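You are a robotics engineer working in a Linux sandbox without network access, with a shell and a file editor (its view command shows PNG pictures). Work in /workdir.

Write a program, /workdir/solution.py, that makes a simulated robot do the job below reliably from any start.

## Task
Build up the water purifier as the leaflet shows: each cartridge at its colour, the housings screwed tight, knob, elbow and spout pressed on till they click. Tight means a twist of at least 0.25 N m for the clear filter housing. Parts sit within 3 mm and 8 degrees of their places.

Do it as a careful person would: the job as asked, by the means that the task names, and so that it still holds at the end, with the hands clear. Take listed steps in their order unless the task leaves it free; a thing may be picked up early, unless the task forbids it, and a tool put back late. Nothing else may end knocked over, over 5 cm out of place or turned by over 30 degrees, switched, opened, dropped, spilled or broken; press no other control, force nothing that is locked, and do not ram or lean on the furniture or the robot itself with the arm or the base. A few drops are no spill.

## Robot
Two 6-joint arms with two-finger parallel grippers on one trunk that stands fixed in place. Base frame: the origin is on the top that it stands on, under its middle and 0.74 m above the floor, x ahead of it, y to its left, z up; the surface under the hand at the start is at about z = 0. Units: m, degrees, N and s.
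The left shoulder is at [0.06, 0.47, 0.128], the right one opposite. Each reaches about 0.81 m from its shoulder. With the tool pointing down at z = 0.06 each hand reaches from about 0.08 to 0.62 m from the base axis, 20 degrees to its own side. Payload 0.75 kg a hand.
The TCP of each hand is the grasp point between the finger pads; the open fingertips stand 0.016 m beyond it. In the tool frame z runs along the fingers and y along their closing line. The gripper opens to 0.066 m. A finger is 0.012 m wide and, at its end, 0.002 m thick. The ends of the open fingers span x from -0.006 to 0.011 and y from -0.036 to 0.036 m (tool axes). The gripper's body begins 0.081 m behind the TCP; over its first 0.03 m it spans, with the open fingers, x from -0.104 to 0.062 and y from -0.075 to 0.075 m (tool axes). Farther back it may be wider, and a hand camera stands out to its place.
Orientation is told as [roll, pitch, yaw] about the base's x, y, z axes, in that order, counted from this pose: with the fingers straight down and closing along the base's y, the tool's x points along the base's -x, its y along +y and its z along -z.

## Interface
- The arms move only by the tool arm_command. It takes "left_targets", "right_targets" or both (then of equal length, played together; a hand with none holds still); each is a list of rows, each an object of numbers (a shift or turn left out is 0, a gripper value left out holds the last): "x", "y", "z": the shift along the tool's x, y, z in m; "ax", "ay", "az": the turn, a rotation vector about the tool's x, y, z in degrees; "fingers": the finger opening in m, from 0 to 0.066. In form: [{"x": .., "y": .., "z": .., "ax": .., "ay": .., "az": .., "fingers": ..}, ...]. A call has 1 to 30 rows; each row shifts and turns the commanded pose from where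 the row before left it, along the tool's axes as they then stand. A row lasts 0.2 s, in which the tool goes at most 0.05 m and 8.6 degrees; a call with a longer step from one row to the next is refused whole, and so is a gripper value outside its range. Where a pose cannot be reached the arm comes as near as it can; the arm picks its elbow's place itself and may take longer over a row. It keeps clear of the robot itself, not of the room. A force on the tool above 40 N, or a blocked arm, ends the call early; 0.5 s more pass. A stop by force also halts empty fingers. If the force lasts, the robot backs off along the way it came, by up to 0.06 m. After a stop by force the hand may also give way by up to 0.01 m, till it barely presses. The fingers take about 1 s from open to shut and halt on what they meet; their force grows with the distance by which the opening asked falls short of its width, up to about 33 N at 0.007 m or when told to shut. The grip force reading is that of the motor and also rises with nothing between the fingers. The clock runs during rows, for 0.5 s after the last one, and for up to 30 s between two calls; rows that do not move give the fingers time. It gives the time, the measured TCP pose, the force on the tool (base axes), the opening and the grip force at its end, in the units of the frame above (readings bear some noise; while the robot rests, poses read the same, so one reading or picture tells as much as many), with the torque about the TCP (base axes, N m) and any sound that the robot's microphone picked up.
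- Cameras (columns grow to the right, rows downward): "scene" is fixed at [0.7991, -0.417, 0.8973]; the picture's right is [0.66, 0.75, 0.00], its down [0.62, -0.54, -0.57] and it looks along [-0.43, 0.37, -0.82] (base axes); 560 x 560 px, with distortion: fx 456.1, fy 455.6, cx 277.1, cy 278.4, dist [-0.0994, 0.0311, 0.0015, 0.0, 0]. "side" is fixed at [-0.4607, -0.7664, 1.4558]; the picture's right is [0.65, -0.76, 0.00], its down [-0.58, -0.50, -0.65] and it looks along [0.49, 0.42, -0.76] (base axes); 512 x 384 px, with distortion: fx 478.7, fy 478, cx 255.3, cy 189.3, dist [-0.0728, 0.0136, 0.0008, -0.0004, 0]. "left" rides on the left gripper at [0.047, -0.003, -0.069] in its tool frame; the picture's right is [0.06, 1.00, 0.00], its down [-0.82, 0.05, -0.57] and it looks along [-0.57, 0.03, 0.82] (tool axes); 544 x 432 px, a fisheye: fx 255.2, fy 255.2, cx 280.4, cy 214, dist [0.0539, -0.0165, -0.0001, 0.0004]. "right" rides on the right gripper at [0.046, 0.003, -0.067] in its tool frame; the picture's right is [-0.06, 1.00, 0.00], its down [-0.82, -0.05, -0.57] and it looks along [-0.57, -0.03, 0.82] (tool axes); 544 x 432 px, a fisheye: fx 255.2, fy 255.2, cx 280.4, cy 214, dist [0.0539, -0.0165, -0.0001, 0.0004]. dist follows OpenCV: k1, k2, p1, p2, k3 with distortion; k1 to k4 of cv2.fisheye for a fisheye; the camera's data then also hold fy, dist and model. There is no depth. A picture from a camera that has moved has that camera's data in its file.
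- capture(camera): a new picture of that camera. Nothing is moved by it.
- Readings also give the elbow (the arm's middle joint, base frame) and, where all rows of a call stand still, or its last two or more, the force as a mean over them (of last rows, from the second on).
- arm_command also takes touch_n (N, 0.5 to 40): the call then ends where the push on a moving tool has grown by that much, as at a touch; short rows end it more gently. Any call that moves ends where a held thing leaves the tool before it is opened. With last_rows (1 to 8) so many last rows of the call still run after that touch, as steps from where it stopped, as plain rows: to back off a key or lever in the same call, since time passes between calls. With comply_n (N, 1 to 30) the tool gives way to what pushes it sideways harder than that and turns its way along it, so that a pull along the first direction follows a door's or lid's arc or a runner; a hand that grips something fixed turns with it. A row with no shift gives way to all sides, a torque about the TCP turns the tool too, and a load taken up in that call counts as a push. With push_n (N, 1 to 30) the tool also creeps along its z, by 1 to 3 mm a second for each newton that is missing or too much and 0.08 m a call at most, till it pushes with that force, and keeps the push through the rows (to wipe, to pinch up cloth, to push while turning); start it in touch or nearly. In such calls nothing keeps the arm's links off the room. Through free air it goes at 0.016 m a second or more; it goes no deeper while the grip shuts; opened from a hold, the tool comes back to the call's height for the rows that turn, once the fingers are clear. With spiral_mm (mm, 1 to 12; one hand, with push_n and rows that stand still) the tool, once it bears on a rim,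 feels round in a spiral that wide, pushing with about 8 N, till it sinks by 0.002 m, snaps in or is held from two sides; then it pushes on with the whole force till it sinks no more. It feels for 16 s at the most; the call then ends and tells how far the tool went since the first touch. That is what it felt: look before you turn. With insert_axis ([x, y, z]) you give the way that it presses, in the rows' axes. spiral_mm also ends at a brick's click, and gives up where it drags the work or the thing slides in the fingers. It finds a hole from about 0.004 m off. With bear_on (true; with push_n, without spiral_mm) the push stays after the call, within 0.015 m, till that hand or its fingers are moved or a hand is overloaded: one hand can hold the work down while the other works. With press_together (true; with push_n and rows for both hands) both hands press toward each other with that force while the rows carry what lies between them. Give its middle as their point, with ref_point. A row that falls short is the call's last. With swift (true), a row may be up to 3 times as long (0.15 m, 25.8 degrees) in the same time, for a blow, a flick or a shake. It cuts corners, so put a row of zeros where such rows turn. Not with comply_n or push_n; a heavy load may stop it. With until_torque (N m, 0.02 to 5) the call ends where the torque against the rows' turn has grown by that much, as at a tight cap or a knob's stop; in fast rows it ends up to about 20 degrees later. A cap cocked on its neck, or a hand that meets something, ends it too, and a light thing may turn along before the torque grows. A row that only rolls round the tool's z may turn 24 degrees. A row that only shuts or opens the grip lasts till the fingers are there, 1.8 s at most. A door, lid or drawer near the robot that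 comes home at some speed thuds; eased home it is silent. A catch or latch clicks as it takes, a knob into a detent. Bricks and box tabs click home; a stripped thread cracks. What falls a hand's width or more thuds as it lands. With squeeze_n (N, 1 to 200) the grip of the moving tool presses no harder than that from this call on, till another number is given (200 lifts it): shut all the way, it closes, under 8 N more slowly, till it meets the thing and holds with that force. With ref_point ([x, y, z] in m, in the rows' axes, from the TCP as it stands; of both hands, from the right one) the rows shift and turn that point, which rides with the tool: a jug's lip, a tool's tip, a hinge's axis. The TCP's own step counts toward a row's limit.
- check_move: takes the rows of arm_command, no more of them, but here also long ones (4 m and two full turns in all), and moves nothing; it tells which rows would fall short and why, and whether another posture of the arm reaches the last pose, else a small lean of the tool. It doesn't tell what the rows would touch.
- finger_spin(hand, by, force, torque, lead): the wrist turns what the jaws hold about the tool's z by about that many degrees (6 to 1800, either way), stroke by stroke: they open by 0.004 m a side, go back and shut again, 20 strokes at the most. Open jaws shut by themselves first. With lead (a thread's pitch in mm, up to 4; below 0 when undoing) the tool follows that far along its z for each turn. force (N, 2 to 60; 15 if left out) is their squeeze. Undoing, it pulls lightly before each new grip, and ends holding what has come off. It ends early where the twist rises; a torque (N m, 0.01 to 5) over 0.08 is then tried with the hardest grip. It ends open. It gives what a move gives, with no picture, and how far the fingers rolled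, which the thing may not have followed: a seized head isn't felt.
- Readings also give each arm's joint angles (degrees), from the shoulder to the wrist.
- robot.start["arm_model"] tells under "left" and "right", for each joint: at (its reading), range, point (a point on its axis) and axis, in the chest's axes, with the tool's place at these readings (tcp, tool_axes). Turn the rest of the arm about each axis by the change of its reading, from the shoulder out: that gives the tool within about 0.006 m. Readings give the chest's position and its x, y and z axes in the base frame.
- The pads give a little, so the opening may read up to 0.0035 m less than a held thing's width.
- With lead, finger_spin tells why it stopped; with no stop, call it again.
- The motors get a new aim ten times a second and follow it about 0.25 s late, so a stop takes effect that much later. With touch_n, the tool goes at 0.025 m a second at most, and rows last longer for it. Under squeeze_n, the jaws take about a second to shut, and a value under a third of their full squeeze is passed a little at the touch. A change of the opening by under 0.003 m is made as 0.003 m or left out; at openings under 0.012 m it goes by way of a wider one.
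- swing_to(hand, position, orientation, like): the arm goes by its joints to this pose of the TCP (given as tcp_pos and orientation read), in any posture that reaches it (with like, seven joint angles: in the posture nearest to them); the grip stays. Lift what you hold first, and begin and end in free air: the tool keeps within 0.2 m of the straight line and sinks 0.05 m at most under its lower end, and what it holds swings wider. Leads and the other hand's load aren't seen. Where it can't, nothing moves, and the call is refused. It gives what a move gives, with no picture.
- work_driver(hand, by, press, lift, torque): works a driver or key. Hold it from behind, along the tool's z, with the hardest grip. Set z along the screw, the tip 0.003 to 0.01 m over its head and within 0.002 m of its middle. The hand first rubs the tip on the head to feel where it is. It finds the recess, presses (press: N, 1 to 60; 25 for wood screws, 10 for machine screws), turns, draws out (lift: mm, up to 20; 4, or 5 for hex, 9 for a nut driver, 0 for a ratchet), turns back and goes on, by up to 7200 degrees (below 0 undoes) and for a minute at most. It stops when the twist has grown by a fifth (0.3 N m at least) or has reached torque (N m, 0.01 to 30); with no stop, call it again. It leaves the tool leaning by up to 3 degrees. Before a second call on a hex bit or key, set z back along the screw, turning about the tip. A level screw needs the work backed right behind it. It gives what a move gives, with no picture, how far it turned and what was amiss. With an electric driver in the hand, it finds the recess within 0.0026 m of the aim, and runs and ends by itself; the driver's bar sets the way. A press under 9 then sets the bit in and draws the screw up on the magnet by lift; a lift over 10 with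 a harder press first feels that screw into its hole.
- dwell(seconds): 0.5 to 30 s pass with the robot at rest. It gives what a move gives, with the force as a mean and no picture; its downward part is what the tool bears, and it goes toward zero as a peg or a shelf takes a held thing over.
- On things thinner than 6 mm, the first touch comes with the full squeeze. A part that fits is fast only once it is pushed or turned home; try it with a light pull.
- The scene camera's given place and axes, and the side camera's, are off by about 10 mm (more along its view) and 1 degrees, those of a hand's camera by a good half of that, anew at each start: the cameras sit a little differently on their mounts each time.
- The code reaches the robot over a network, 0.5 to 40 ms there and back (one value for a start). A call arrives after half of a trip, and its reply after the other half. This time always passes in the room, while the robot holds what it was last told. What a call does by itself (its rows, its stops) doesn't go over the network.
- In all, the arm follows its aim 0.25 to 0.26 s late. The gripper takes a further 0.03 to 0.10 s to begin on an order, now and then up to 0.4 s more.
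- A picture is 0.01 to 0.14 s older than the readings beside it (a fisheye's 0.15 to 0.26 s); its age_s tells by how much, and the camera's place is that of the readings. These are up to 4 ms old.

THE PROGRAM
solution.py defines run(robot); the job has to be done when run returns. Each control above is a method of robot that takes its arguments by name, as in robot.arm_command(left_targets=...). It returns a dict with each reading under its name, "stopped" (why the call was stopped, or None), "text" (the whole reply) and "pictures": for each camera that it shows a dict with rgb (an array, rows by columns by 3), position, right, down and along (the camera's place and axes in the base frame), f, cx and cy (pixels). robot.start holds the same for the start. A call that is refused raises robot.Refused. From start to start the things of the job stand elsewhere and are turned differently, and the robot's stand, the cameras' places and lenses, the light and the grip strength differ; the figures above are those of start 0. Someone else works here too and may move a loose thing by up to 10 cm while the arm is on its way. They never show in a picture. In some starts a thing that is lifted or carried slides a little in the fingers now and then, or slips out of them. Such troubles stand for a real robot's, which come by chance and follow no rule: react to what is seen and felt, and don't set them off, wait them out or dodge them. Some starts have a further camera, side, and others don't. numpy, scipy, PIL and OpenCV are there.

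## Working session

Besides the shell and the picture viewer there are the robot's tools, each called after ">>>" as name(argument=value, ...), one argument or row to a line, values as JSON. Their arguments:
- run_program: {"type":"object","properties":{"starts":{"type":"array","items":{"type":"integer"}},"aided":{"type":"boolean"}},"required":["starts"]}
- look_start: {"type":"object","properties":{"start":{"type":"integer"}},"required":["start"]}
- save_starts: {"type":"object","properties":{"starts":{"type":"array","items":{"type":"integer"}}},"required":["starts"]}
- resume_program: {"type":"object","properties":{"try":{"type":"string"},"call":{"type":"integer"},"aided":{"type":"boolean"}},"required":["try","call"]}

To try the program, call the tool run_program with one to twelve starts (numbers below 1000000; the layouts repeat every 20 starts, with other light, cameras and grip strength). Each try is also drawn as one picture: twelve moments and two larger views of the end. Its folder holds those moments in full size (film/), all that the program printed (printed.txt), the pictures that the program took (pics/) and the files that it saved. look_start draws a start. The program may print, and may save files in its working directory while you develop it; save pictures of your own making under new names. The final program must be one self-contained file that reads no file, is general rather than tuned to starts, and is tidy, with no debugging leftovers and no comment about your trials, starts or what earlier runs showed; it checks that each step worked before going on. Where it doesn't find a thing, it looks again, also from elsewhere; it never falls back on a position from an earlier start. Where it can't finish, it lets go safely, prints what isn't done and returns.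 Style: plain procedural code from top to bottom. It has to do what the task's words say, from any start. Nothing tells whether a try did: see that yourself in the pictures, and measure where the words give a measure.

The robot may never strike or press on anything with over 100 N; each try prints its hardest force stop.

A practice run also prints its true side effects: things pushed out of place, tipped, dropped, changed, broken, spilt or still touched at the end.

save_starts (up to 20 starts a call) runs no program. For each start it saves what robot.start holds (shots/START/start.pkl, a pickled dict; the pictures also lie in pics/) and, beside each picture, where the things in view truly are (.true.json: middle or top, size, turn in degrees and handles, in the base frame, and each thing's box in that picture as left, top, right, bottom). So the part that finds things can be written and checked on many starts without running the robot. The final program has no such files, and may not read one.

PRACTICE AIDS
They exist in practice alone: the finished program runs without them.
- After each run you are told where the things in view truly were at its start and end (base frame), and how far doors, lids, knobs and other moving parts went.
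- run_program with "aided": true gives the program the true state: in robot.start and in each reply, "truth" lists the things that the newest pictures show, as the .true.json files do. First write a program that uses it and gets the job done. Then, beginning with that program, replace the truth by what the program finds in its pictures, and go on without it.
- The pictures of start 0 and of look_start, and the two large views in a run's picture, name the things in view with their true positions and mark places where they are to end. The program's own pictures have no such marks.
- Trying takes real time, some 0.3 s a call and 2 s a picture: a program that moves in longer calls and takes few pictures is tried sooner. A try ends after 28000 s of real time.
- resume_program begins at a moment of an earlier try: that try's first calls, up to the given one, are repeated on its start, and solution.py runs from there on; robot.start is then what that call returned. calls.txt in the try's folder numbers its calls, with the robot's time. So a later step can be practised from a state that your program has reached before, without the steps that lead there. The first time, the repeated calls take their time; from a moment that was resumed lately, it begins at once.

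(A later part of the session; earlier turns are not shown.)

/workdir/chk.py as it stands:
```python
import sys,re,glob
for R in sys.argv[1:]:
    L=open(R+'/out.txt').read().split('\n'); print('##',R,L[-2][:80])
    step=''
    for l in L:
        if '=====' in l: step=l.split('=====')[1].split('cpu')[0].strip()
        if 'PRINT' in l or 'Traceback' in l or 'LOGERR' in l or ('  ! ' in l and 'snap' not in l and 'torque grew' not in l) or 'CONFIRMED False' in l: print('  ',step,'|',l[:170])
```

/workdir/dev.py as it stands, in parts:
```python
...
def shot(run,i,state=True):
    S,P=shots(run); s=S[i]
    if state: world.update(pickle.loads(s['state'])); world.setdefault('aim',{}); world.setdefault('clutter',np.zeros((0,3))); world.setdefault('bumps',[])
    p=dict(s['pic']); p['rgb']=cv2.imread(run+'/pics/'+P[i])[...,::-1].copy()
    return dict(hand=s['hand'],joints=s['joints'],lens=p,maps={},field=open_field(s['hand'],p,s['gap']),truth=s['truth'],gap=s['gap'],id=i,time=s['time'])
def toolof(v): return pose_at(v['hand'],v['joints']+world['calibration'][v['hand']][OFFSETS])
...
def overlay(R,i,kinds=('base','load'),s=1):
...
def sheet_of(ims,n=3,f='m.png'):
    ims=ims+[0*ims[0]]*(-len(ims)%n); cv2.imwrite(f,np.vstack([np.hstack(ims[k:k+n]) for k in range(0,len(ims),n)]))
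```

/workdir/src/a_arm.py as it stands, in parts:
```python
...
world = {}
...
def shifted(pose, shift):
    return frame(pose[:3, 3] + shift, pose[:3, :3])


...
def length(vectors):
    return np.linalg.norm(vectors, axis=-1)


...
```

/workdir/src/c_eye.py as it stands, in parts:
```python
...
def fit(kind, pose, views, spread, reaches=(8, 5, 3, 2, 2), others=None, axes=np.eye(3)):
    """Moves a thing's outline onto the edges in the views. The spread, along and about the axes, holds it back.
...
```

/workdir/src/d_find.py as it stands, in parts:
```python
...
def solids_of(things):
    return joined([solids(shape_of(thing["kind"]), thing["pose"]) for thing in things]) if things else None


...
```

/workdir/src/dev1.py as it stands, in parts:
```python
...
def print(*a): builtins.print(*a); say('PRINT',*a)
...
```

>>> run_program(
  starts=[100,102,124,131,113],
  aided=true,
)

```text
start 100: the program ran to its end; ended at 1331 s after 1108 calls; force stops 0; side effects: none; picture: runs/053_start100/film.png
truly, at the start (base frame, m): purifier base middle [0.442, 0.027, 0.029], turned -91.0 degrees; red sealing ring middle [0.33, 0.438, 0.013], turned -102.0 degrees; white filter cartridge middle [0.466, 0.298, 0.047], turned 169.0 degrees; blue cartridge stopper middle [0.529, 0.3, 0.013], turned -139.0 degrees; red sealing ring middle [0.312, 0.352, 0.013], turned -102.0 degrees; black filter cartridge middle [0.434, 0.216, 0.047], turned -133.0 degrees; blue cartridge stopper middle [0.549, 0.474, 0.009], turned 156.0 degrees; red sealing ring middle [0.294, 0.266, 0.013], turned -102.0 degrees; orange filter cartridge middle [0.496, 0.403, 0.047], turned -102.0 degrees; blue cartridge stopper middle [0.377, 0.248, 0.013], turned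 -102.0 degrees; clear filter housing middle [0.48, -0.187, 0.061], turned -90.0 degrees; clear filter housing middle [0.512, -0.266, 0.032], turned -75.0 degrees; clear filter housing middle [0.511, -0.383, 0.061], turned -70.0 degrees; blue inlet elbow middle [0.412, -0.279, 0.012], turned -77.0 degrees; black flow knob middle [0.281, -0.342, 0.014], turned 25.0 degrees; swan neck spout middle [0.359, -0.205, 0.076], turned -90.0 degrees
truly, at the end (base frame, m): purifier base middle [0.244, -0.001, 0.029], turned -5.0 degrees; red sealing ring middle [0.248, 0.027, 0.032], turned 117.0 degrees; white filter cartridge middle [0.159, 0.035, 0.087], turned 119.0 degrees; blue cartridge stopper middle [0.334, 0.02, 0.13], turned -114.0 degrees; red sealing ring middle [0.334, 0.018, 0.032], turned -49.0 degrees; black filter cartridge middle [0.247, 0.027, 0.087], turned -154.0 degrees; blue cartridge stopper middle [0.247, 0.028, 0.13], turned 61.0 degrees; red sealing ring middle [0.159, 0.035, 0.032], turned -66.0 degrees; orange filter cartridge middle [0.334, 0.019, 0.087], turned -137.0 degrees; blue cartridge stopper middle [0.159, 0.035, 0.13], turned -92.0 degrees; clear filter housing middle [0.247, 0.027, 0.091], turned -86.0 degrees; clear filter housing middle [0.335, 0.019, 0.091], turned -119.0 degrees; clear filter housing middle [0.159, 0.035, 0.091], turned -5.0 degrees; blue inlet elbow middle [0.127, -0.046, 0.048], turned -7.0 degrees; black flow knob middle [0.24, -0.045, 0.044], turned -40.0 degrees; swan neck spout middle [0.349, -0.077, 0.095], turned -7.0 degrees
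The purifier is built up.

start 102: the program ran to its end; ended at 1482 s after 1271 calls; force stops 0; side effects: none; picture: runs/053_start102/film.png
truly, at the start (base frame, m): purifier base middle [0.324, 0.024, 0.029], turned -163.0 degrees; red sealing ring middle [0.26, 0.423, 0.013], turned -90.0 degrees; white filter cartridge middle [0.42, 0.34, 0.047], turned -173.0 degrees; blue cartridge stopper middle [0.357, 0.399, 0.013], turned -147.0 degrees; red sealing ring middle [0.26, 0.335, 0.013], turned -90.0 degrees; black filter cartridge middle [0.43, 0.247, 0.047], turned -90.0 degrees; blue cartridge stopper middle [0.36, 0.321, 0.013], turned -26.0 degrees; red sealing ring middle [0.26, 0.247, 0.013], turned -90.0 degrees; orange filter cartridge middle [0.43, 0.423, 0.047], turned -90.0 degrees; blue cartridge stopper middle [0.388, 0.177, 0.009], turned -94.0 degrees; clear filter housing middle [0.43, -0.187, 0.061], turned -90.0 degrees; clear filter housing middle [0.43, -0.275, 0.061], turned -90.0 degrees; clear filter housing middle [0.353, -0.482, 0.028], turned -8.0 degrees; blue inlet elbow middle [0.36, -0.266, 0.012], turned -82.0 degrees; black flow knob middle [0.246, -0.346, 0.014], turned 79.0 degrees; swan neck spout middle [0.309, -0.205, 0.076], turned -90.0 degrees
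truly, at the end (base frame, m): purifier base middle [0.251, 0.002, 0.029], turned -4.0 degrees; red sealing ring middle [0.34, 0.024, 0.032], turned -50.0 degrees; white filter cartridge middle [0.165, 0.037, 0.087], turned 121.0 degrees; blue cartridge stopper middle [0.341, 0.023, 0.13], turned -166.0 degrees; red sealing ring middle [0.253, 0.03, 0.032], turned -69.0 degrees; black filter cartridge middle [0.253, 0.03, 0.087], turned -80.0 degrees; blue cartridge stopper middle [0.253, 0.029, 0.13], turned -77.0 degrees; red sealing ring middle [0.165, 0.036, 0.032], turned -61.0 degrees; orange filter cartridge middle [0.34, 0.023, 0.087], turned -124.0 degrees; blue cartridge stopper middle [0.165, 0.037, 0.13], turned -99.0 degrees; clear filter housing middle [0.253, 0.03, 0.091], turned -40.0 degrees; clear filter housing middle [0.165, 0.037, 0.091], turned -54.0 degrees; clear filter housing middle [0.341, 0.023, 0.091], turned 17.0 degrees; blue inlet elbow middle [0.361, -0.267, 0.012], turned -81.0 degrees; black flow knob middle [0.247, -0.042, 0.045], turned 69.0 degrees; swan neck spout middle [0.31, -0.207, 0.076], turned -89.0 degrees
stopper 3: it is no longer where it was seen
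housing 3: something is in the fingers' way
knob: the base is not where it was
knob: the base is not where it was
knob: the base is not where it was
knob: it is not to be found
knob: it is not to be found
Stopped: it could not be fitted
Not done: knob, elbow, spout

start 124: the program ran to its end; ended at 1497 s after 1261 calls; force stops 0; side effects: none; picture: runs/053_start124/film.png
truly, at the start (base frame, m): purifier base middle [0.344, 0.002, 0.029], turned 11.0 degrees; red sealing ring middle [0.31, 0.373, 0.013], turned -90.0 degrees; white filter cartridge middle [0.48, 0.257, 0.047], turned 170.0 degrees; blue cartridge stopper middle [0.559, 0.282, 0.01], turned -134.0 degrees; red sealing ring middle [0.31, 0.285, 0.013], turned -90.0 degrees; black filter cartridge middle [0.515, 0.174, 0.047], turned -9.0 degrees; blue cartridge stopper middle [0.396, 0.322, 0.013], turned -139.0 degrees; red sealing ring middle [0.31, 0.197, 0.013], turned -90.0 degrees; orange filter cartridge middle [0.45, 0.384, 0.047], turned -45.0 degrees; blue cartridge stopper middle [0.426, 0.18, 0.013], turned -155.0 degrees; clear filter housing middle [0.474, -0.234, 0.061], turned -90.0 degrees; clear filter housing middle [0.473, -0.322, 0.061], turned -90.0 degrees; clear filter housing middle [0.491, -0.399, 0.031], turned 149.0 degrees; blue inlet elbow middle [0.38, -0.287, 0.012], turned 39.0 degrees; black flow knob middle [0.301, -0.372, 0.014], turned 74.0 degrees; swan neck spout middle [0.353, -0.252, 0.076], turned -90.0 degrees
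truly, at the end (base frame, m): purifier base middle [0.25, 0.006, 0.029], turned -4.0 degrees; red sealing ring middle [0.339, 0.029, 0.032], turned -47.0 degrees; white filter cartridge middle [0.165, 0.039, 0.087], turned 120.0 degrees; blue cartridge stopper middle [0.34, 0.029, 0.13], turned 149.0 degrees; red sealing ring middle [0.164, 0.04, 0.032], turned -64.0 degrees; black filter cartridge middle [0.252, 0.034, 0.087], turned 92.0 degrees; blue cartridge stopper middle [0.164, 0.04, 0.13], turned 128.0 degrees; red sealing ring middle [0.252, 0.034, 0.032], turned -51.0 degrees; orange filter cartridge middle [0.34, 0.029, 0.087], turned -78.0 degrees; blue cartridge stopper middle [0.252, 0.034, 0.13], turned -173.0 degrees; clear filter housing middle [0.164, 0.04, 0.091], turned -99.0 degrees; clear filter housing middle [0.252, 0.034, 0.091], turned -23.0 degrees; clear filter housing middle [0.34, 0.029, 0.091], turned -6.0 degrees; blue inlet elbow middle [0.135, -0.042, 0.048], turned -6.0 degrees; black flow knob middle [0.248, -0.038, 0.044], turned -80.0 degrees; swan neck spout middle [0.36, -0.067, 0.095], turned 1.0 degrees
spout: stopped in row 3 (right hand): the held thing left the tool; the commanded pose is now the measured one
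The purifier is built up.

start 131: the program ran to its end; ended at 1443 s after 1197 calls; force stops 0; side effects: none; picture: runs/053_start131/film.png
truly, at the start (base frame, m): purifier base middle [0.334, 0.031, 0.029], turned 58.0 degrees; red sealing ring middle [0.26, 0.423, 0.013], turned -90.0 degrees; white filter cartridge middle [0.402, 0.336, 0.047], turned 125.0 degrees; blue cartridge stopper middle [0.411, 0.419, 0.013], turned 112.0 degrees; red sealing ring middle [0.26, 0.335, 0.013], turned -90.0 degrees; black filter cartridge middle [0.441, 0.228, 0.047], turned 44.0 degrees; blue cartridge stopper middle [0.34, 0.303, 0.013], turned 106.0 degrees; red sealing ring middle [0.26, 0.247, 0.013], turned -90.0 degrees; orange filter cartridge middle [0.467, 0.425, 0.047], turned -180.0 degrees; blue cartridge stopper middle [0.379, 0.224, 0.013], turned 91.0 degrees; clear filter housing middle [0.38, -0.197, 0.032], turned -139.0 degrees; clear filter housing middle [0.43, -0.275, 0.061], turned -90.0 degrees; clear filter housing middle [0.378, -0.348, 0.032], turned 161.0 degrees; blue inlet elbow middle [0.356, -0.267, 0.012], turned -89.0 degrees; black flow knob middle [0.247, -0.292, 0.014], turned -174.0 degrees; swan neck spout middle [0.309, -0.205, 0.076], turned -90.0 degrees
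truly, at the end (base frame, m): purifier base middle [0.252, 0.0, 0.029], turned -4.0 degrees; red sealing ring middle [0.341, 0.022, 0.032], turned -64.0 degrees; white filter cartridge middle [0.166, 0.034, 0.087], turned 61.0 degrees; blue cartridge stopper middle [0.166, 0.035, 0.13], turned -43.0 degrees; red sealing ring middle [0.254, 0.028, 0.032], turned -65.0 degrees; black filter cartridge middle [0.254, 0.028, 0.087], turned 84.0 degrees; blue cartridge stopper middle [0.254, 0.029, 0.13], turned -4.0 degrees; red sealing ring middle [0.166, 0.034, 0.032], turned -62.0 degrees; orange filter cartridge middle [0.342, 0.022, 0.087], turned 130.0 degrees; blue cartridge stopper middle [0.341, 0.023, 0.13], turned -31.0 degrees; clear filter housing middle [0.342, 0.022, 0.091], turned 151.0 degrees; clear filter housing middle [0.254, 0.028, 0.091], turned -69.0 degrees; clear filter housing middle [0.167, 0.035, 0.091], turned -127.0 degrees; blue inlet elbow middle [0.137, -0.047, 0.048], turned -2.0 degrees; black flow knob middle [0.249, -0.043, 0.044], turned -179.0 degrees; swan neck spout middle [0.359, -0.074, 0.095], turned -4.0 degrees
moving the base: stopped in row 1 (right hand): the held thing left the tool; the commanded pose is now the measured one
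moving the base: stopped in row 1 (right hand): the held thing left the tool; the commanded pose is now the measured one
The purifier is built up.

start 113: the program ran to its end; ended at 1297 s after 1099 calls; force stops 0; side effects: none; picture: runs/053_start113/film.png
truly, at the start (base frame, m): purifier base middle [0.38, -0.048, 0.029], turned -20.0 degrees; red sealing ring middle [0.31, 0.373, 0.013], turned -90.0 degrees; white filter cartridge middle [0.52, 0.265, 0.047], turned 149.0 degrees; blue cartridge stopper middle [0.442, 0.359, 0.013], turned 1.0 degrees; red sealing ring middle [0.31, 0.285, 0.013], turned -90.0 degrees; black filter cartridge middle [0.48, 0.197, 0.047], turned -90.0 degrees; blue cartridge stopper middle [0.38, 0.324, 0.013], turned 114.0 degrees; red sealing ring middle [0.31, 0.197, 0.013], turned -90.0 degrees; orange filter cartridge middle [0.506, 0.384, 0.047], turned 20.0 degrees; blue cartridge stopper middle [0.426, 0.187, 0.013], turned 41.0 degrees; clear filter housing middle [0.455, -0.241, 0.032], turned 19.0 degrees; clear filter housing middle [0.48, -0.325, 0.061], turned -90.0 degrees; clear filter housing middle [0.389, -0.524, 0.028], turned -31.0 degrees; blue inlet elbow middle [0.373, -0.35, 0.022], turned -90.0 degrees; black flow knob middle [0.298, -0.386, 0.014], turned 26.0 degrees; swan neck spout middle [0.359, -0.255, 0.076], turned -90.0 degrees
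truly, at the end (base frame, m): purifier base middle [0.248, -0.004, 0.029], turned -5.0 degrees; red sealing ring middle [0.338, 0.015, 0.032], turned -51.0 degrees; white filter cartridge middle [0.163, 0.032, 0.087], turned 39.0 degrees; blue cartridge stopper middle [0.163, 0.032, 0.13], turned -139.0 degrees; red sealing ring middle [0.163, 0.032, 0.032], turned -65.0 degrees; black filter cartridge middle [0.251, 0.024, 0.087], turned -79.0 degrees; blue cartridge stopper middle [0.339, 0.015, 0.13], turned 154.0 degrees; red sealing ring middle [0.25, 0.024, 0.032], turned -65.0 degrees; orange filter cartridge middle [0.339, 0.016, 0.087], turned -15.0 degrees; blue cartridge stopper middle [0.25, 0.025, 0.13], turned 66.0 degrees; clear filter housing middle [0.339, 0.016, 0.091], turned -76.0 degrees; clear filter housing middle [0.163, 0.032, 0.091], turned -25.0 degrees; clear filter housing middle [0.251, 0.024, 0.091], turned -85.0 degrees; blue inlet elbow middle [0.132, -0.049, 0.048], turned -5.0 degrees; black flow knob middle [0.244, -0.048, 0.044], turned -128.0 degrees; swan neck spout middle [0.353, -0.081, 0.095], turned -7.0 degrees
The purifier is built up.
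```

```bash
cd /workdir && python3 chk.py runs/053_* && grep -n "===== knob" -A60 runs/053_start102/out.txt | cut -c1-200
```

```text
## runs/053_start100 1330.5 END cpu 84 calls 941 pics 166
   elbow | 1246.7   ! arm_command stopped in row 1 (right hand): the held thing left the tool; the commanded pose is now the measured one 
   spout | 1330.5 PRINT The purifier is built up.
## runs/053_start102 1482.3 END cpu 106 calls 1040 pics 231
   stopper 3 |  607.1 PRINT stopper 3: it is no longer where it was seen
   housing 3 |  974.2 PRINT housing 3: something is in the fingers' way
   knob | 1196.3 PRINT knob: the base is not where it was
   knob | 1235.2 PRINT knob: the base is not where it was
   knob | 1288.2 PRINT knob: the base is not where it was
   knob | 1463.1 PRINT knob: it is not to be found
   knob | 1476.1 PRINT knob: it is not to be found
   knob | 1480.3 PRINT Stopped: it could not be fitted
   knob | 1482.3 PRINT Not done: knob, elbow, spout
## runs/053_start113 1297.2 END cpu 80 calls 930 pics 169
   spout | 1297.2 PRINT The purifier is built up.
## runs/053_start124 1497.0 END cpu 109 calls 1075 pics 186
    |  159.5   ! arm_command stopped in row 1 (right hand): the held thing left the tool; the commanded pose is now the measured one 
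   spout | 1334.1   ! arm_command stopped in row 3 (right hand): the held thing left the tool; the commanded pose is now the measured one 
   spout | 1334.1 PRINT spout: stopped in row 3 (right hand): the held thing left the tool; the commanded pose is now the measured one
   spout | 1497.0 PRINT The purifier is built up.
## runs/053_start131 1442.9 END cpu 99 calls 1018 pics 179
    |  158.8   ! arm_command stopped in row 1 (right hand): the held thing left the tool; the commanded pose is now the measured one 
    |  163.6 PRINT moving the base: stopped in row 1 (right hand): the held thing left the tool; the commanded pose is now the measured one
    |  187.5   ! arm_command stopped in row 1 (right hand): the held thing left the tool; the commanded pose is now the measured one 
    |  192.5 PRINT moving the base: stopped in row 1 (right hand): the held thing left the tool; the commanded pose is now the measured one
   spout | 1442.9 PRINT The purifier is built up.
261:1170.4 ===== knob cpu 71 calls 800 pics 154
262-1179.4   holders [[383.0, 256.0, 11.0], [333.0, -306.0, 11.0]]
263-1179.4  examine #154 True knob [ 242.5 -350.7   12.8] y-0 t2 | err [-4.1  0.2 -1.2] y79.0 t0 share 1.00  
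264-1179.4  plan right cost 1.1 final True tilts 14 15 point [ 0.  0. 15.]
265-1188.1  picked #156 ('knob', 0.88, 28) knob [ 241.2 -350.8   41.6] y-165 t2 | err [-4.3 -0.9 -1.4] y79.0 t0 g 0.0274
266-1193.4   load #157 [(1.0, 19), (0.95, 18), (0.67, 14)] d [-0.6  0.1  0.5] [ 0.2 -0.7  0.1]
267-1193.4   base #157 (0.6, 50) 83 d [0.6 0.1 1.3] -0.1
268-1196.3   load #158 [(0.95, 18), (0.9, 18), (0.67, 14)] d [-0.3  0.2  0.3] [ 0.1 -0.4  0. ]
269-1196.3 PRINT knob: the base is not where it was
270-1206.4  released onbase [ 212.  -350.    16.6] t0.8 | true [ 208.  -351.3   14. ] y77 t0 z[0.004, 0.023]
271-1210.4   base #159 (0.87, 124) 143 d [ 0.4  0.1 -0.8] 0.1
272-1210.4 seek base [251.   -0.8] -5.1 | true [251.   2.] -4
273-1217.6   holders [[383.0, 256.0, 11.0], [333.0, -306.0, 11.0]]
274-1217.6  examine #160 True knob [ 428.9 -369.1   13.4] y0 t2 | err [-5.  -3.3 -0.6] y73.0 t0 share 0.97  
275-1217.6  plan right cost 1.2 final True tilts 16 15 point [ 0.  0. 15.]
276-1227.2  picked #162 ('knob', 1.0, 32) knob [ 427.7 -369.5   40.2] y150 t1 | err [-5.3 -2.7 -0.8] y73.0 t0 g 0.0274
277-1232.2   load #163 [(1.0, 19), (1.0, 19), (0.62, 13)] d [-0.7  0.1  0.8] [ 0.  -1.4  0. ]
278-1232.2   base #163 (0.6, 50) 83 d [ 0.2 -0.   1.2] -0.3
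279-1235.2   load #164 [(1.0, 19), (0.84, 16), (0.48, 10)] d [-0.1  0.   0.2] [ 0.1 -0.4  0. ]
280-1235.2 PRINT knob: the base is not where it was
281-1244.9  released onbase [ 210.4 -352.2   15.5] t0.7 | true [ 207.1 -352.4   14. ] y87 t0 z[0.004, 0.023]
282-1248.9   base #165 (0.68, 53) 78 d [-0.2 -0.5 -0.5] 0.1
283-1248.9 seek base [251.   -0.8] -5.1 | true [251.   2.] -4
284-1255.1   holders [[383.0, 256.0, 11.0], [333.0, -306.0, 11.0]]
285-1255.1  examine #166 True knob [ 428.8 -370.2   12.5] y160 t1 | err [-4.2 -3.3 -1.5] y83.0 t0 share 0.95  
286-1255.1  plan right cost 1.1 final True tilts 14 15 point [ 0.  0. 15.]
287-1264.3  picked #168 ('knob', 1.0, 32) knob [ 427.6 -369.9   39.2] y145 t1 | err [-5.3 -3.  -1.8] y83.0 t0 g 0.0274
288-1269.3   load #169 [(1.0, 19), (1.0, 19), (0.55, 12)] d [-0.7  0.1 -0.2] [-0.  -0.6 -0. ]
289-1269.3   base #169 (0.56, 47) 84 d [ 0.2 -0.1  1. ] -0.3
290-1274.4   load #170 [(1.0, 19), (0.65, 13), (0.67, 14)] d [ 0. -0.  0.] [-0. -0. -0.]
291-1274.4   base #170 (0.56, 40) 71 d [0.3 0.  1.3] -0.4
292-1277.4  lined up onbase [ -0.2 -44.   64.4] t0.1 | true [ -1.  -43.2  66. ] y72 t1 z[0.056, 0.075]
293-1283.3  lowered onbase [  0.2 -44.1  46.7] t0.3 | true [ -1.  -43.2  48. ] y72 t1 z[0.038, 0.058] F[1.4, 1.1, 4.8] T[-0.22, 0.07, 0.08] g0.0274
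294-1284.5   bear 7 [ 0.4 -0.8 -1.9] F[0.6, 4.7, 5.7] T[0.06, 0.24, -0.04] g0.0274 [0.035, 0.054]
295-1287.2  released onbase [  0.1 -44.9  43.4] t1.3 | true [ -0.9 -44.2  45. ] y73 t0 z[0.035, 0.054]
296-1288.2 PRINT knob: the base is not where it was
297-1292.6   base #172 (0.88, 123) 140 d [ 0.2 -0.1 -0.9] -0.1
298-1292.6 seek base [251.2  -0.9] -5.2 | true [251.   2.] -4
299-1342.5 search #173 elbo1:0.72@[ 357. -274.] spou1:0.24@[ 306. -219.]
300-1397.1 search #191 elbo1:0.73@[ 357. -274.] spou1:0.33@[ 305. -212.] knob1:0.05@[339. 555.]
301-1415.1  examine #209 False knob [339.2 555.5  14.4] y-0 t0 | err [ 92.  600.4 -30.6] y69.0 t0 share 0.36  [('knob', 0.25, 16), ('knob', 0.22, 14), ('knob', 0.24, 15), ('knob', 0.4, 16), ('knob', 0
302-1463.1 search #211 elbo1:0.72@[ 357. -274.] spou1:0.24@[ 310. -226.]
303-1463.1 PRINT knob: it is not to be found
304-1476.1   base #229 (0.83, 121) 146 d [-0.5 -0.  -0.7] 0.0
305-1476.1 seek base [250.7  -1. ] -5.2 | true [251.   2.] -4
306-1476.1 PRINT knob: it is not to be found
307-1480.3   base #230 (0.81, 115) 142 d [ 0.5 -0.1 -0.8] 0.0
308-1480.3 seek base [251.2  -1.1] -5.1 | true [251.   2.] -4
309-1480.3 PRINT Stopped: it could not be fitted
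310-1482.3 PRINT Not done: knob, elbow, spout
311-1482.3 END cpu 106 calls 1040 pics 231
```

```bash
cd /workdir && cat > t103.py <<'E'
exec(open('dev.py').read())
R='runs/053_start102'
sheet_of([overlay(R,i,('base','load','knob')) for i in (157,158,164,171,165,172)],3)
E
python3 t103.py; sed -n 135,345p src/c_eye.py
```

```text
                  "plain": lambda: ramp(standing_out(view), 30, 14),
                  "wood": lambda: ramp(cool, -0.11, -0.16) * ramp(cool, -0.5, -0.42) * ramp(yellow, 0.02, 0.06)}
        view["maps"]["like", tint] = np.ascontiguousarray(recipe[tint](), np.float32)
    return view["maps"]["like", tint]


# ---------------------------------------------------------------- fitting outlines

def cylinder_outline(eye, start, axis, size, radius, bore):
    """Points on a cylinder's outline as seen from the eye, with the outline's direction and the way out."""
    height = np.dot(eye - start, axis)
    toward = eye - start - height * axis
    edge = np.arccos(min(1.0, radius / (length(toward) + 1e-9)))
    first = unit(toward)
    second = np.cross(axis, first)
    rows = []
    if edge > 0.3 and not bore:
        count = int(size / 0.006 + 0.7)
        for side in (-edge, edge):
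            out = np.cos(side) * first + np.sin(side) * second
            rows += [(start + (k + 0.5) / count * size * axis + radius * out, axis, out) for k in range(count)]
    if radius > 0.0046:
        count = int(12 + radius / 0.001)
        angles = ((np.arange(count) + 0.5) / count - 0.5) * 2 * np.pi
        outs = np.outer(np.cos(angles), first) + np.outer(np.sin(angles), second)
        for level, sign, faces_eye in ((0, -1, height < 0), (size, 1, height > size)):
            shown = outs[np.full(count, faces_eye) if bore else (np.abs(angles) > edge) == faces_eye]
            rows += zip(start + level * axis + radius * shown, np.cross(axis, shown), shown + sign * axis)
    return rows


def slab_outline(eye, pose):
    """The top edges of the base that stand against the table."""
    rows = []
    for side, sign in itertools.product((0, 1), (-1, 1)):
        out, along = sign * pose[:3, side], pose[:3, 1 - side]
        middle = pose[:3, 3] + SLAB[side] * out + (SLAB[2] - 0.001) * pose[:3, 2]
        if np.dot(eye - middle, out) < 0:
            rows += [(middle + step * along, along, out + pose[:3, 2])
                     for step in np.arange(0.012 - SLAB[1 - side], SLAB[1 - side] - 0.011, 0.012)]
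    return rows


def outline(view, kind, pose, others=None):
    """The visible outline of a thing: points, pixels, outward normals in the picture and tints."""
    eye, lens, own = eye_pose(view), view["lens"], solids(shape_of(kind), pose)
    rows, tints = [], []
    for start, axis, size, radius, tint in zip(*own.values()):
        found = cylinder_outline(eye[:3, 3], start, axis, size, radius, tint == "hole") if tint != "None" else []
        rows, tints = rows + found, tints + [tint] * len(found)
    if kind == "base":
        found = slab_outline(eye[:3, 3], pose)
        rows, tints = rows + found, tints + ["slab"] * len(found)
    (points, along, out), tints = np.moveaxis(np.array(rows), 1, 0), np.array(tints, object)
    sight = points - eye[:3, 3]
    across = unit(np.cross(along, sight))
    across *= np.sign(np.sum(across * out, 1))[:, None]
    scene = own if others is None else joined([own, others])
    hits = ray_hits(eye[:3, 3], unit(sight + 0.0007 * across), scene)
    hidden = hits.min(1) < length(sight) - 0.002
    beside = np.where(np.isfinite(hits.min(1)), scene["tint"][hits.argmin(1)], "")
    merged, on_collar = beside == tints, (tints == "clear") & (beside == "blue")
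    across[on_collar], tints[on_collar] = -across[on_collar], "blue"
    pixels = project(lens, eye, points)
    way = unit(project(lens, eye, points + 1e-4 * along) - pixels)
    normals = np.stack([way[:, 1], -way[:, 0]], 1)
    normals *= np.sign(np.sum(normals * (project(lens, eye, points + 1e-4 * across) - pixels), 1))[:, None]
    keep = ~hidden & ~merged & (sample(view["field"], pixels[None])[0] > 0.99)
    return points[keep], pixels[keep], normals[keep], tints[keep]


def find_edges(view, pixels, normals, tints, reach):
    """How far along each normal the thing's edge lies, and whether there is a clear one."""
    steps = np.arange(-reach - 1.5, reach + 1.51, 0.5)
    offsets, clear = np.zeros(len(pixels)), np.zeros(len(pixels), bool)
    for tint in set(tints):
        chosen = tints == tint
        profile = sample(contrast_map(view, tint), pixels[chosen, None] + steps[:, None] * normals[chosen, None])
        drop = profile[:, :-4] - profile[:, 4:]
        drop = length(drop) if drop.ndim == 3 else drop
        peaks = drop[:, 1:-1] * (drop[:, 1:-1] >= drop[:, :-2]) * (drop[:, 1:-1] >= drop[:, 2:])
        best, line = np.argmax(peaks * (1 - 0.4 * (steps[3:-3] / reach) ** 2), 1), np.arange(len(drop))
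        before, peak, after = (drop[line, best + k] for k in range(3))
        offsets[chosen] = steps[3 + best] + np.clip((before - after) / np.minimum(before - 2 * peak + after, -1e-6), -2, 2) / 4
        clear[chosen] = peaks[line, best] > 16
    if len(pixels):
        beyond = pixels + (offsets + np.array([[3], [9]]))[..., None] * normals
        on_finger = (sample(contrast_map(view, "green"), beyond)[0] < 30) & (sample(view["field"], beyond)[1] < 0.99)
        clear &= ~on_finger | (tints == "hole")
    return offsets, clear


def nudged(pose, change, pivot):
    """The pose after a small shift (m) and turn (degrees) about the pivot."""
    turn = spin(change[3:6])
    return frame(pivot + change[:3] + turn @ (pose[:3, 3] - pivot), turn @ pose[:3, :3])


def fit(kind, pose, views, spread, reaches=(8, 5, 3, 2, 2), others=None, axes=np.eye(3)):
    """Moves a thing's outline onto the edges in the views. The spread, along and about the axes, holds it back.

    Gives the pose, the share of the outline that lies on edges, the number of such points and the fit's information."""
    both = np.kron(np.eye(2), axes)
    prior = np.zeros((8, 8))
    prior[:6, :6], prior[6:, 6:] = both @ np.diag(np.asarray(spread, float) ** -2) @ both.T, np.eye(2) / 0.5 ** 2
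    middle, total = middle_of(kind), np.zeros(8)
    for reach in reaches:
        pivot, rows, offsets, shown = carry(pose, middle), [np.zeros((0, 8))], [np.zeros(0)], 0
        for view in views:
            points, pixels, normals, tints = outline(view, kind, pose, others) if in_sight(view, pivot) else ([],) * 4
            if len(points):
                offset, clear = find_edges(view, pixels, normals, tints, reach)
                moved = project(view["lens"], eye_pose(view), points[:, None] + 1e-5 * np.eye(3))
                pull = np.sum((moved - pixels[:, None]) * normals[:, None], 2) / 1e-5
                row = np.column_stack([pull, np.radians(np.cross(points - pivot, pull)), tints != "slab", tints == "slab"])
                rows, offsets, shown = rows + [row[clear]], offsets + [offset[clear]], shown + len(points)
        rows, offsets, change = np.concatenate(rows), np.concatenate(offsets), np.zeros(8)
        for scale in (reach / 2, reach / 3, reach / 4, reach / 4):
            weighed = rows.T / (1 + ((offsets - rows @ change) / scale) ** 2) / (2 * scale) ** 2
            change = np.linalg.solve(weighed @ rows + prior, weighed @ offsets - prior @ total)
        pose = nudged(pose, change, pivot)
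        total[:6] += change[:6]
    support = int(np.sum(np.abs(offsets - rows @ change) < np.maximum(1.1, 0.0005 * length(rows[:, :3]))))
    information = np.linalg.inv(np.linalg.inv(weighed @ rows + prior)[:6, :6])
    return {"pose": pose, "share": support / max(shown, 1), "support": support, "shown": shown,
            "information": information, "pivot": pivot}


def fit_turned(kind, pose, *details):
    """As fit, but a thing that is not round is also tried from poses that are turned a little, the spout also tipped."""
    yaws, tips = [0] if kind in ROUND else [0, -7, 7, -14, 14], [0, 2.5, 5, -2.5] if kind == "spout" else [0]
    seeds = [frame(pose[:3, 3], about_z(yaw) @ pose[:3, :3]) @ tipped(tip) for yaw in yaws for tip in tips]
    return max((fit(kind, seed, *details) for seed in seeds), key=lambda result: result["support"] * result["share"])


def in_sight(view, point):
    eye = eye_pose(view)
    return angle_between(point - eye[:3, 3], eye[:3, 2]) < 72


def slid_into_place(view, kind, pose, reach):
    """The pose after the shift across the picture that lays the outline best on edges."""
    points, pixels, normals, tints = outline(view, kind, pose)
    if len(points) < 10:
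        return pose
    steps = np.arange(-reach, reach + 1, 2.0)
    shifts, score = np.stack(np.meshgrid(steps, steps), -1).reshape(-1, 1, 2), 0
    for tint in set(tints):
        smooth, chosen = cv2.GaussianBlur(contrast_map(view, tint), (0, 0), 2), tints == tint
        inside, outside = (sample(smooth, pixels[chosen] + shifts + side * normals[chosen]) for side in (-3, 3))
        score = score + np.clip(inside - outside, 0, 100).sum(1)
    eye, middle = eye_pose(view), points.mean(0)
    moved = project(view["lens"], eye, middle + 1e-3 * np.eye(3)) - project(view["lens"], eye, middle)
    return shifted(pose, 1e-3 * np.linalg.pinv(moved.T) @ shifts[np.argmax(score), 0])


# ---------------------------------------------------------------- calibrating the arms on the base

def sight_base(view):
    """Notes how the base stands to the camera in this view, if it shows clearly."""
    guess = slid_into_place(view, "base", world["base"], 44)
    found = fit("base", guess, [view], [0.03, 0.03, 0.03, 10, 10, 10], (12, 10, 8, 5, 3, 2, 2))
    drop_maps([view])
    if found["share"] > 0.7 and found["support"] > 70:
        to_eye = invert(eye_pose(view))
        both = np.kron(np.eye(2), to_eye[:3, :3])
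        covariance = both @ np.linalg.inv(found["information"]) @ both.T + np.diag([1e-4] * 3 + [0.04] * 3) ** 2
        world["sightings"].append({"view": {key: view[key] for key in ("hand", "joints")}, "stand": len(world["stands"]) - 1,
                                   "pose": to_eye @ found["pose"], "pivot": carry(invert(found["pose"]), found["pivot"]),
                                   "weight": np.linalg.cholesky(np.linalg.inv(covariance)).T})
    return found


def calibrate(least):
    """Finds both arms' calibration and where the base stood. Sightings that disagree with the rest are dropped;
    of the newest ones each hand must keep the least number."""
    size = len(CALIBRATION_SPREAD)

    def unpack(x):
        return ({hand: x[k * size:(k + 1) * size] * CALIBRATION_SPREAD for k, hand in enumerate(HANDS)},
                [flat_pose(*stand) for stand in x[2 * size:].reshape(-1, 3) * [0.01, 0.01, 1]])

    def misfit(x):
        calibration, stands = unpack(x)
        rows = [x[:2 * size]]
        for seen in world["sightings"]:
            pose = invert(eye_pose(seen["view"], calibration[seen["view"]["hand"]])) @ stands[seen["stand"]]
            rows.append(seen["weight"] @ np.concatenate([carry(pose, seen["pivot"]) - carry(seen["pose"], seen["pivot"]),
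                                                         spin_of(pose[:3, :3] @ seen["pose"][:3, :3].T)]))
        return np.concatenate(rows)

    x = np.concatenate([world["calibration"][hand] / CALIBRATION_SPREAD for hand in HANDS]
                       + [[100 * stand[0, 3], 100 * stand[1, 3], bearing(stand[:, 0])] for stand in world["stands"]])
    while True:
        newest = [seen["view"]["hand"] for seen in world["sightings"] if seen["stand"] == len(world["stands"]) - 1]
        if min(newest.count(hand) for hand in HANDS) < least:
            raise Trouble("the base does not show where it was seen")
        solution = least_squares(misfit, x, max_nfev=10)
        misfits = length(solution.fun[2 * size:].reshape(-1, 6))
        if misfits.max() < 8:
            break
        del world["sightings"][np.argmax(misfits)]
    if length(solution.x[:2 * size]) > 10:
        raise Trouble("the two hands do not agree on where the base is")
    old, (world["calibration"], world["stands"]) = world["calibration"], unpack(solution.x)
    world["base"] = world["stands"][-1]
    for hand in world["aim"]:
        world["aim"][hand] = world["aim"][hand] + (world["calibration"][hand] - old[hand])[OFFSETS]
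```

View /workdir/m.png

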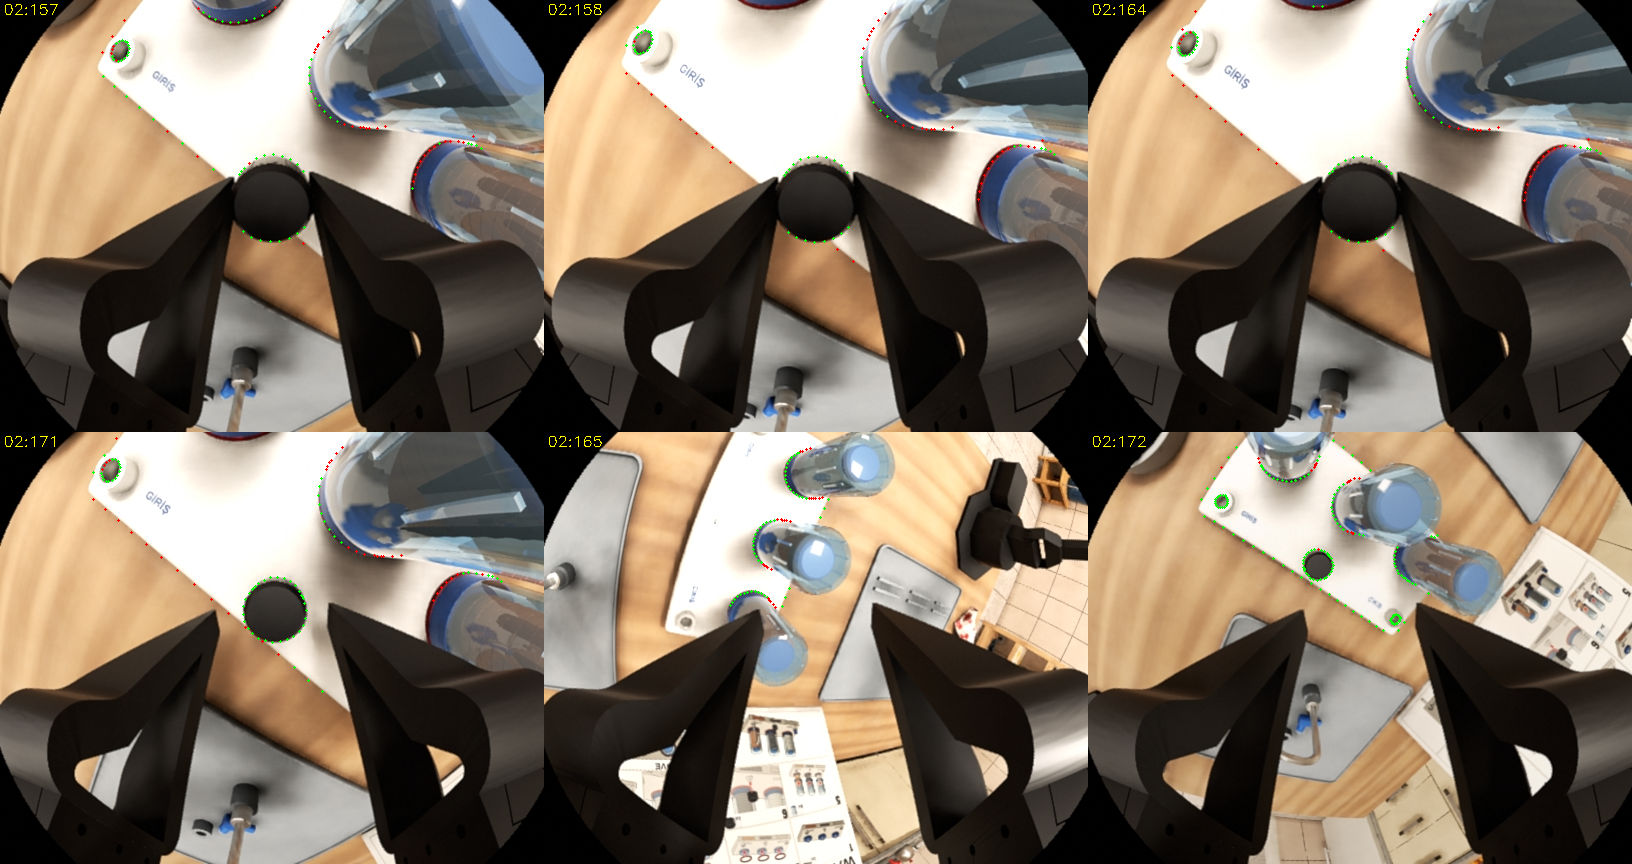

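```bash
cd /workdir && cat > t104.py <<'E'
exec(open('dev.py').read())
import re
rs=np.random.default_rng(0); A=[];B=[]
for R in sorted(glob.glob('runs/05[023]_*')):
    txt=open(R+'/out.txt').read()
    L=[(int(i),float(s),float(n)) for i,s,n in re.findall(r'base #(\d+) \(([\d.]+), \d+\) ([\d.]+)',txt)]
    A+=[(s,n) for i,s,n in L if n>=70]
    for i,s,n in [l for l in L if l[2]>=70][::9]:
        v=shot(R,i); h=v['hand']; o=None
        if h in world['held']: o=solids_of([{'kind':world['held'][h]['kind'],'pose':toolof(v)@world['held'][h]['in_hand']}])
        for d in (0.012,0.03,0.07):
            a=rs.uniform(0,6.28); P=shifted(world['base'],[d*np.cos(a),d*np.sin(a),0])
            f=fit('base',P,[v],[0.002,0.002,0.001,0.3,0.3,1],(8,5,3,2,2),o)
            if f['shown']>=70 and length(f['pose'][:3,3]-world['base'][:3,3])>0.005: B.append((d,f['share']))
A=np.array(A);B=np.array(B)
print('true',len(A),np.percentile(A[:,0],[0,1,3,10,50]))
for d in (0.012,0.03,0.07): print(d,np.sum(B[:,0]==d),np.percentile(B[B[:,0]==d,1],[50,75,90,97,100]))
E
python3 t104.py; grep -n "===== spout" -A75 runs/053_start124/out.txt | cut -c1-200
```

```text
true 318 [0.56  0.59  0.645 0.747 0.9  ]
0.012 37 [0.14  0.278 0.325 0.361 0.41 ]
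0.03 35 [0.052 0.095 0.181 0.286 0.3  ]
0.07 27 [0.062 0.07  0.138 0.171 0.175]
312:1312.7 ===== spout cpu 80 calls 944 pics 164
313-1319.8   holders [[505.0, 120.0, 11.0], [378.0, -351.0, 12.0], [445.0, -454.0, 11.0], [476.0, -470.0, 11.0]]
314-1319.8  examine #164 True spout [ 350.1 -256.9   73.4] y-90 t3 | err [-3.4 -1.8 -2.6] y-90.0 t3 share 0.81  
315-1319.8  plan right cost 1.0 final True tilts 3 0 point [ 0.  0. 60.]
316-1334.1   ! arm_command stopped in row 3 (right hand): the held thing left the tool; the commanded pose is now the measured one 
317-1334.1 PRINT spout: stopped in row 3 (right hand): the held thing left the tool; the commanded pose is now the measured one
318-1338.1  released onbase [ 118.  -251.4  102.3] t3.3 | true [ 113.7 -263.7   11. ] y24 t93 z[-0.001, 0.023]
319-1343.6   base #167 (0.87, 120) 138 d [-0.8 -0.2 -0.6] 0.0
320-1343.6 seek base [249.7   2.8] -3.8 | true [250.   6.] -4
321-1361.0   holders [[505.0, 120.0, 11.0], [378.0, -351.0, 12.0], [445.0, -454.0, 11.0], [476.0, -470.0, 11.0]]
322-1361.0  examine #170 True spout [ 347.  -267.8   11.5] y64 t96 | err [2.3 0.3 0.5] y20.0 t93 share 0.59  
323-1361.0  plan right cost 9.3 final False tilts 8 0 point [ 0.  0. 55.]
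324-1375.2  picked #172 ('spout', 0.36, 37) spout [ 347.1 -270.2   39.5] y67 t95 | err [ 1.4  2.  -1.5] y71.0 t93 g 0.0078
325-1378.2   load #173 [(0.74, 34), (0.62, 30), (0.54, 26)] d [ 1.7 -0.   0.2] [ 0.2 -1.  -0.7]
326-1382.4  lined up onbase [  58.7 -278.2   26.1] t90.1 | true [  57.4 -276.7   29. ] y153 t87 z[0.015, 0.042]
327-1383.9  lowered onbase [  58.2 -278.8   10.1] t90.0 | true [  57.4 -276.7   11. ] y-142 t90 z[0.0, 0.023] F[0.4, 2.1, 6.5] T[-0.27, 0.15, 0.09] g0.0078
328-1386.7  released onbase [  58.2 -278.8   10.1] t90.0 | true [  56.4 -276.7   11. ] y-58 t93 z[-0.001, 0.023]
329-1391.7   holders [[505.0, 120.0, 11.0], [378.0, -351.0, 12.0], [445.0, -454.0, 11.0], [476.0, -470.0, 11.0]]
330-1391.7  examine #174 True spout [ 289.1 -280.5    9.8] y-89 t93 | err [ 2.4 -3.4 -1.2] y-62.0 t93 share 0.74  
331-1391.7  plan right cost 9.0 final False tilts 4 0 point [ 0.  0. 55.]
332-1408.6  picked #176 ('spout', 0.6, 54) spout [ 289.4 -279.6   39.5] y-85 t93 | err [ 1.7 -2.4 -1.5] y-62.0 t93 g 0.0078
333-1411.9   load #177 [(0.91, 49), (0.81, 44), (0.75, 41)] d [0.3 0.3 0.7] [ 0.1 -2.6  0. ]
334-1414.6  lined up onbase [  59.  -279.5   25.2] t90.2 | true [  63.4 -276.2   28. ] y-145 t93 z[0.015, 0.04]
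335-1416.0  lowered onbase [  58.6 -279.8   10. ] t90.2 | true [  62.4 -276.3   12. ] y-146 t93 z[-0.001, 0.025] F[0.7, 1.2, 5.1] T[-0.19, 0.21, 0.06] g0.0078
336-1418.8  released onbase [  58.6 -279.8   10. ] t90.2 | true [  62.4 -276.3   11. ] y-177 t93 z[-0.001, 0.024]
337-1424.0   holders [[505.0, 120.0, 11.0], [378.0, -351.0, 12.0], [445.0, -454.0, 11.0], [476.0, -470.0, 11.0]]
338-1424.0  examine #178 True spout [ 290.6 -280.2   12.7] y-157 t94 | err [-2.1 -3.   1.7] y179.0 t93 share 0.61  
339-1424.0  plan right cost 5.9 final True tilts 35 60 point [  0.  -24.1 104. ]
340-1439.7  picked #180 ('spout', 0.6, 87) spout [ 291.1 -279.8   45.3] y-166 t95 | err [-2.5 -3.6  2.3] y-172.0 t93 g 0.0551
341-1446.6   load #181 [(0.74, 70), (0.64, 58), (0.49, 38)] d [-0.5  0.3  1.3] [ 0.1 -1.7 -0.2]
342-1446.6   base #181 (0.0, 0) 0.0 d [0. 0. 0.] 0.0
343-1449.6   load #182 [(0.77, 75), (0.71, 65), (0.57, 46)] d [-0.3  0.  -0.2] [ 0.2  0.5 -0.2]
344-1449.6   base #182 (0.0, 0) 0.0 d [0. 0. 0.] 0.0
345-1452.8  lined up onbase [112.1 -67.7 112.4] t0.1 | true [112.8 -64.3 114. ] y1 t2 z[0.049, 0.18]
346-1458.0   felt 11.5 wanted 6.5 [0.7 0.2] F[-0.4, -2.5, 5.4] T[0.03, 0.08, 0.22] g0.0551
347-1465.5  lowered onbase [113.2 -68.7  94.4] t0.5 | true [112.8 -65.3  96. ] y1 t0 z[0.031, 0.162] F[0.0, 0.2, 5.3] T[-0.09, 0.07, -0.25] g0.0551
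348-1468.7  released onbase [113.2 -68.7  94.4] t0.5 | true [114.2 -71.2  95. ] y3 t6 z[0.026, 0.163]
349-1469.8   turn -0.2 onbase [113.2 -68.7  94.4] t0.5 | true [114.2 -71.2  95. ] y3 t6 z[0.026, 0.163]
350-1469.8   base #183 (0.0, 0) 0.0 d [0. 0. 0.] 0.0
351-1469.8   sits True [ 2.8 -7.2 -0.6] [5.  0.1 3. ]
352-1469.8  placed True ('spout', 0.34, 25) onbase [111.9 -68.1  93.8] t0.0 | true [114.2 -71.2  95. ] y3 t6 z[0.026, 0.163]
353-1477.6   base #184 (0.93, 115) 124 d [ 0.8 -0.5 -1.1] -0.3
354-1483.7   bear 7 [-1.4 -3.4  1.2] F[-3.4, -4.7, 6.8] T[-0.07, -0.11, 0.03] g0.0261 [0.025, 0.162]
355-1487.9   bear 7 [-0.  -0.6  0.2] F[0.9, 2.3, 9.8] T[0.11, -0.25, 0.05] g0.0078 [0.03, 0.162]
356-1489.0   ! arm_command  snap
357-1489.0   bear 13 [ 0.2 -1.6 -0.7] F[-0.7, -2.1, 14.8] T[-0.93, 0.28, 0.02] g0.0078 [0.029, 0.161]
358-1493.0  pushed onbase [112.  -68.1  92.8] t0.0 | true [114.8 -65.1  95. ] y5 t0 z[0.03, 0.161]
359-1494.1   turn 0.1 onbase [111.4 -67.1  93.8] t0.0 | true [114.8 -65.1  95. ] y5 t0 z[0.03, 0.161]
360-1494.1   base #185 (0.88, 93) 106 d [ 0.2 -0.2 -0.9] -0.1
361-1494.1   sits True [ 2.1 -0.1 -0.6] [-0.2  0.3  4.9]
362-1494.1  CONFIRMED True ('spout', 0.53, 64) onbase [111.9 -67.8  92.8] t0.0 | true [114.8 -65.1  95. ] y5 t0 z[0.03, 0.161]
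363-1497.0 PRINT The purifier is built up.
364-1497.0 END cpu 109 calls 1075 pics 186
```

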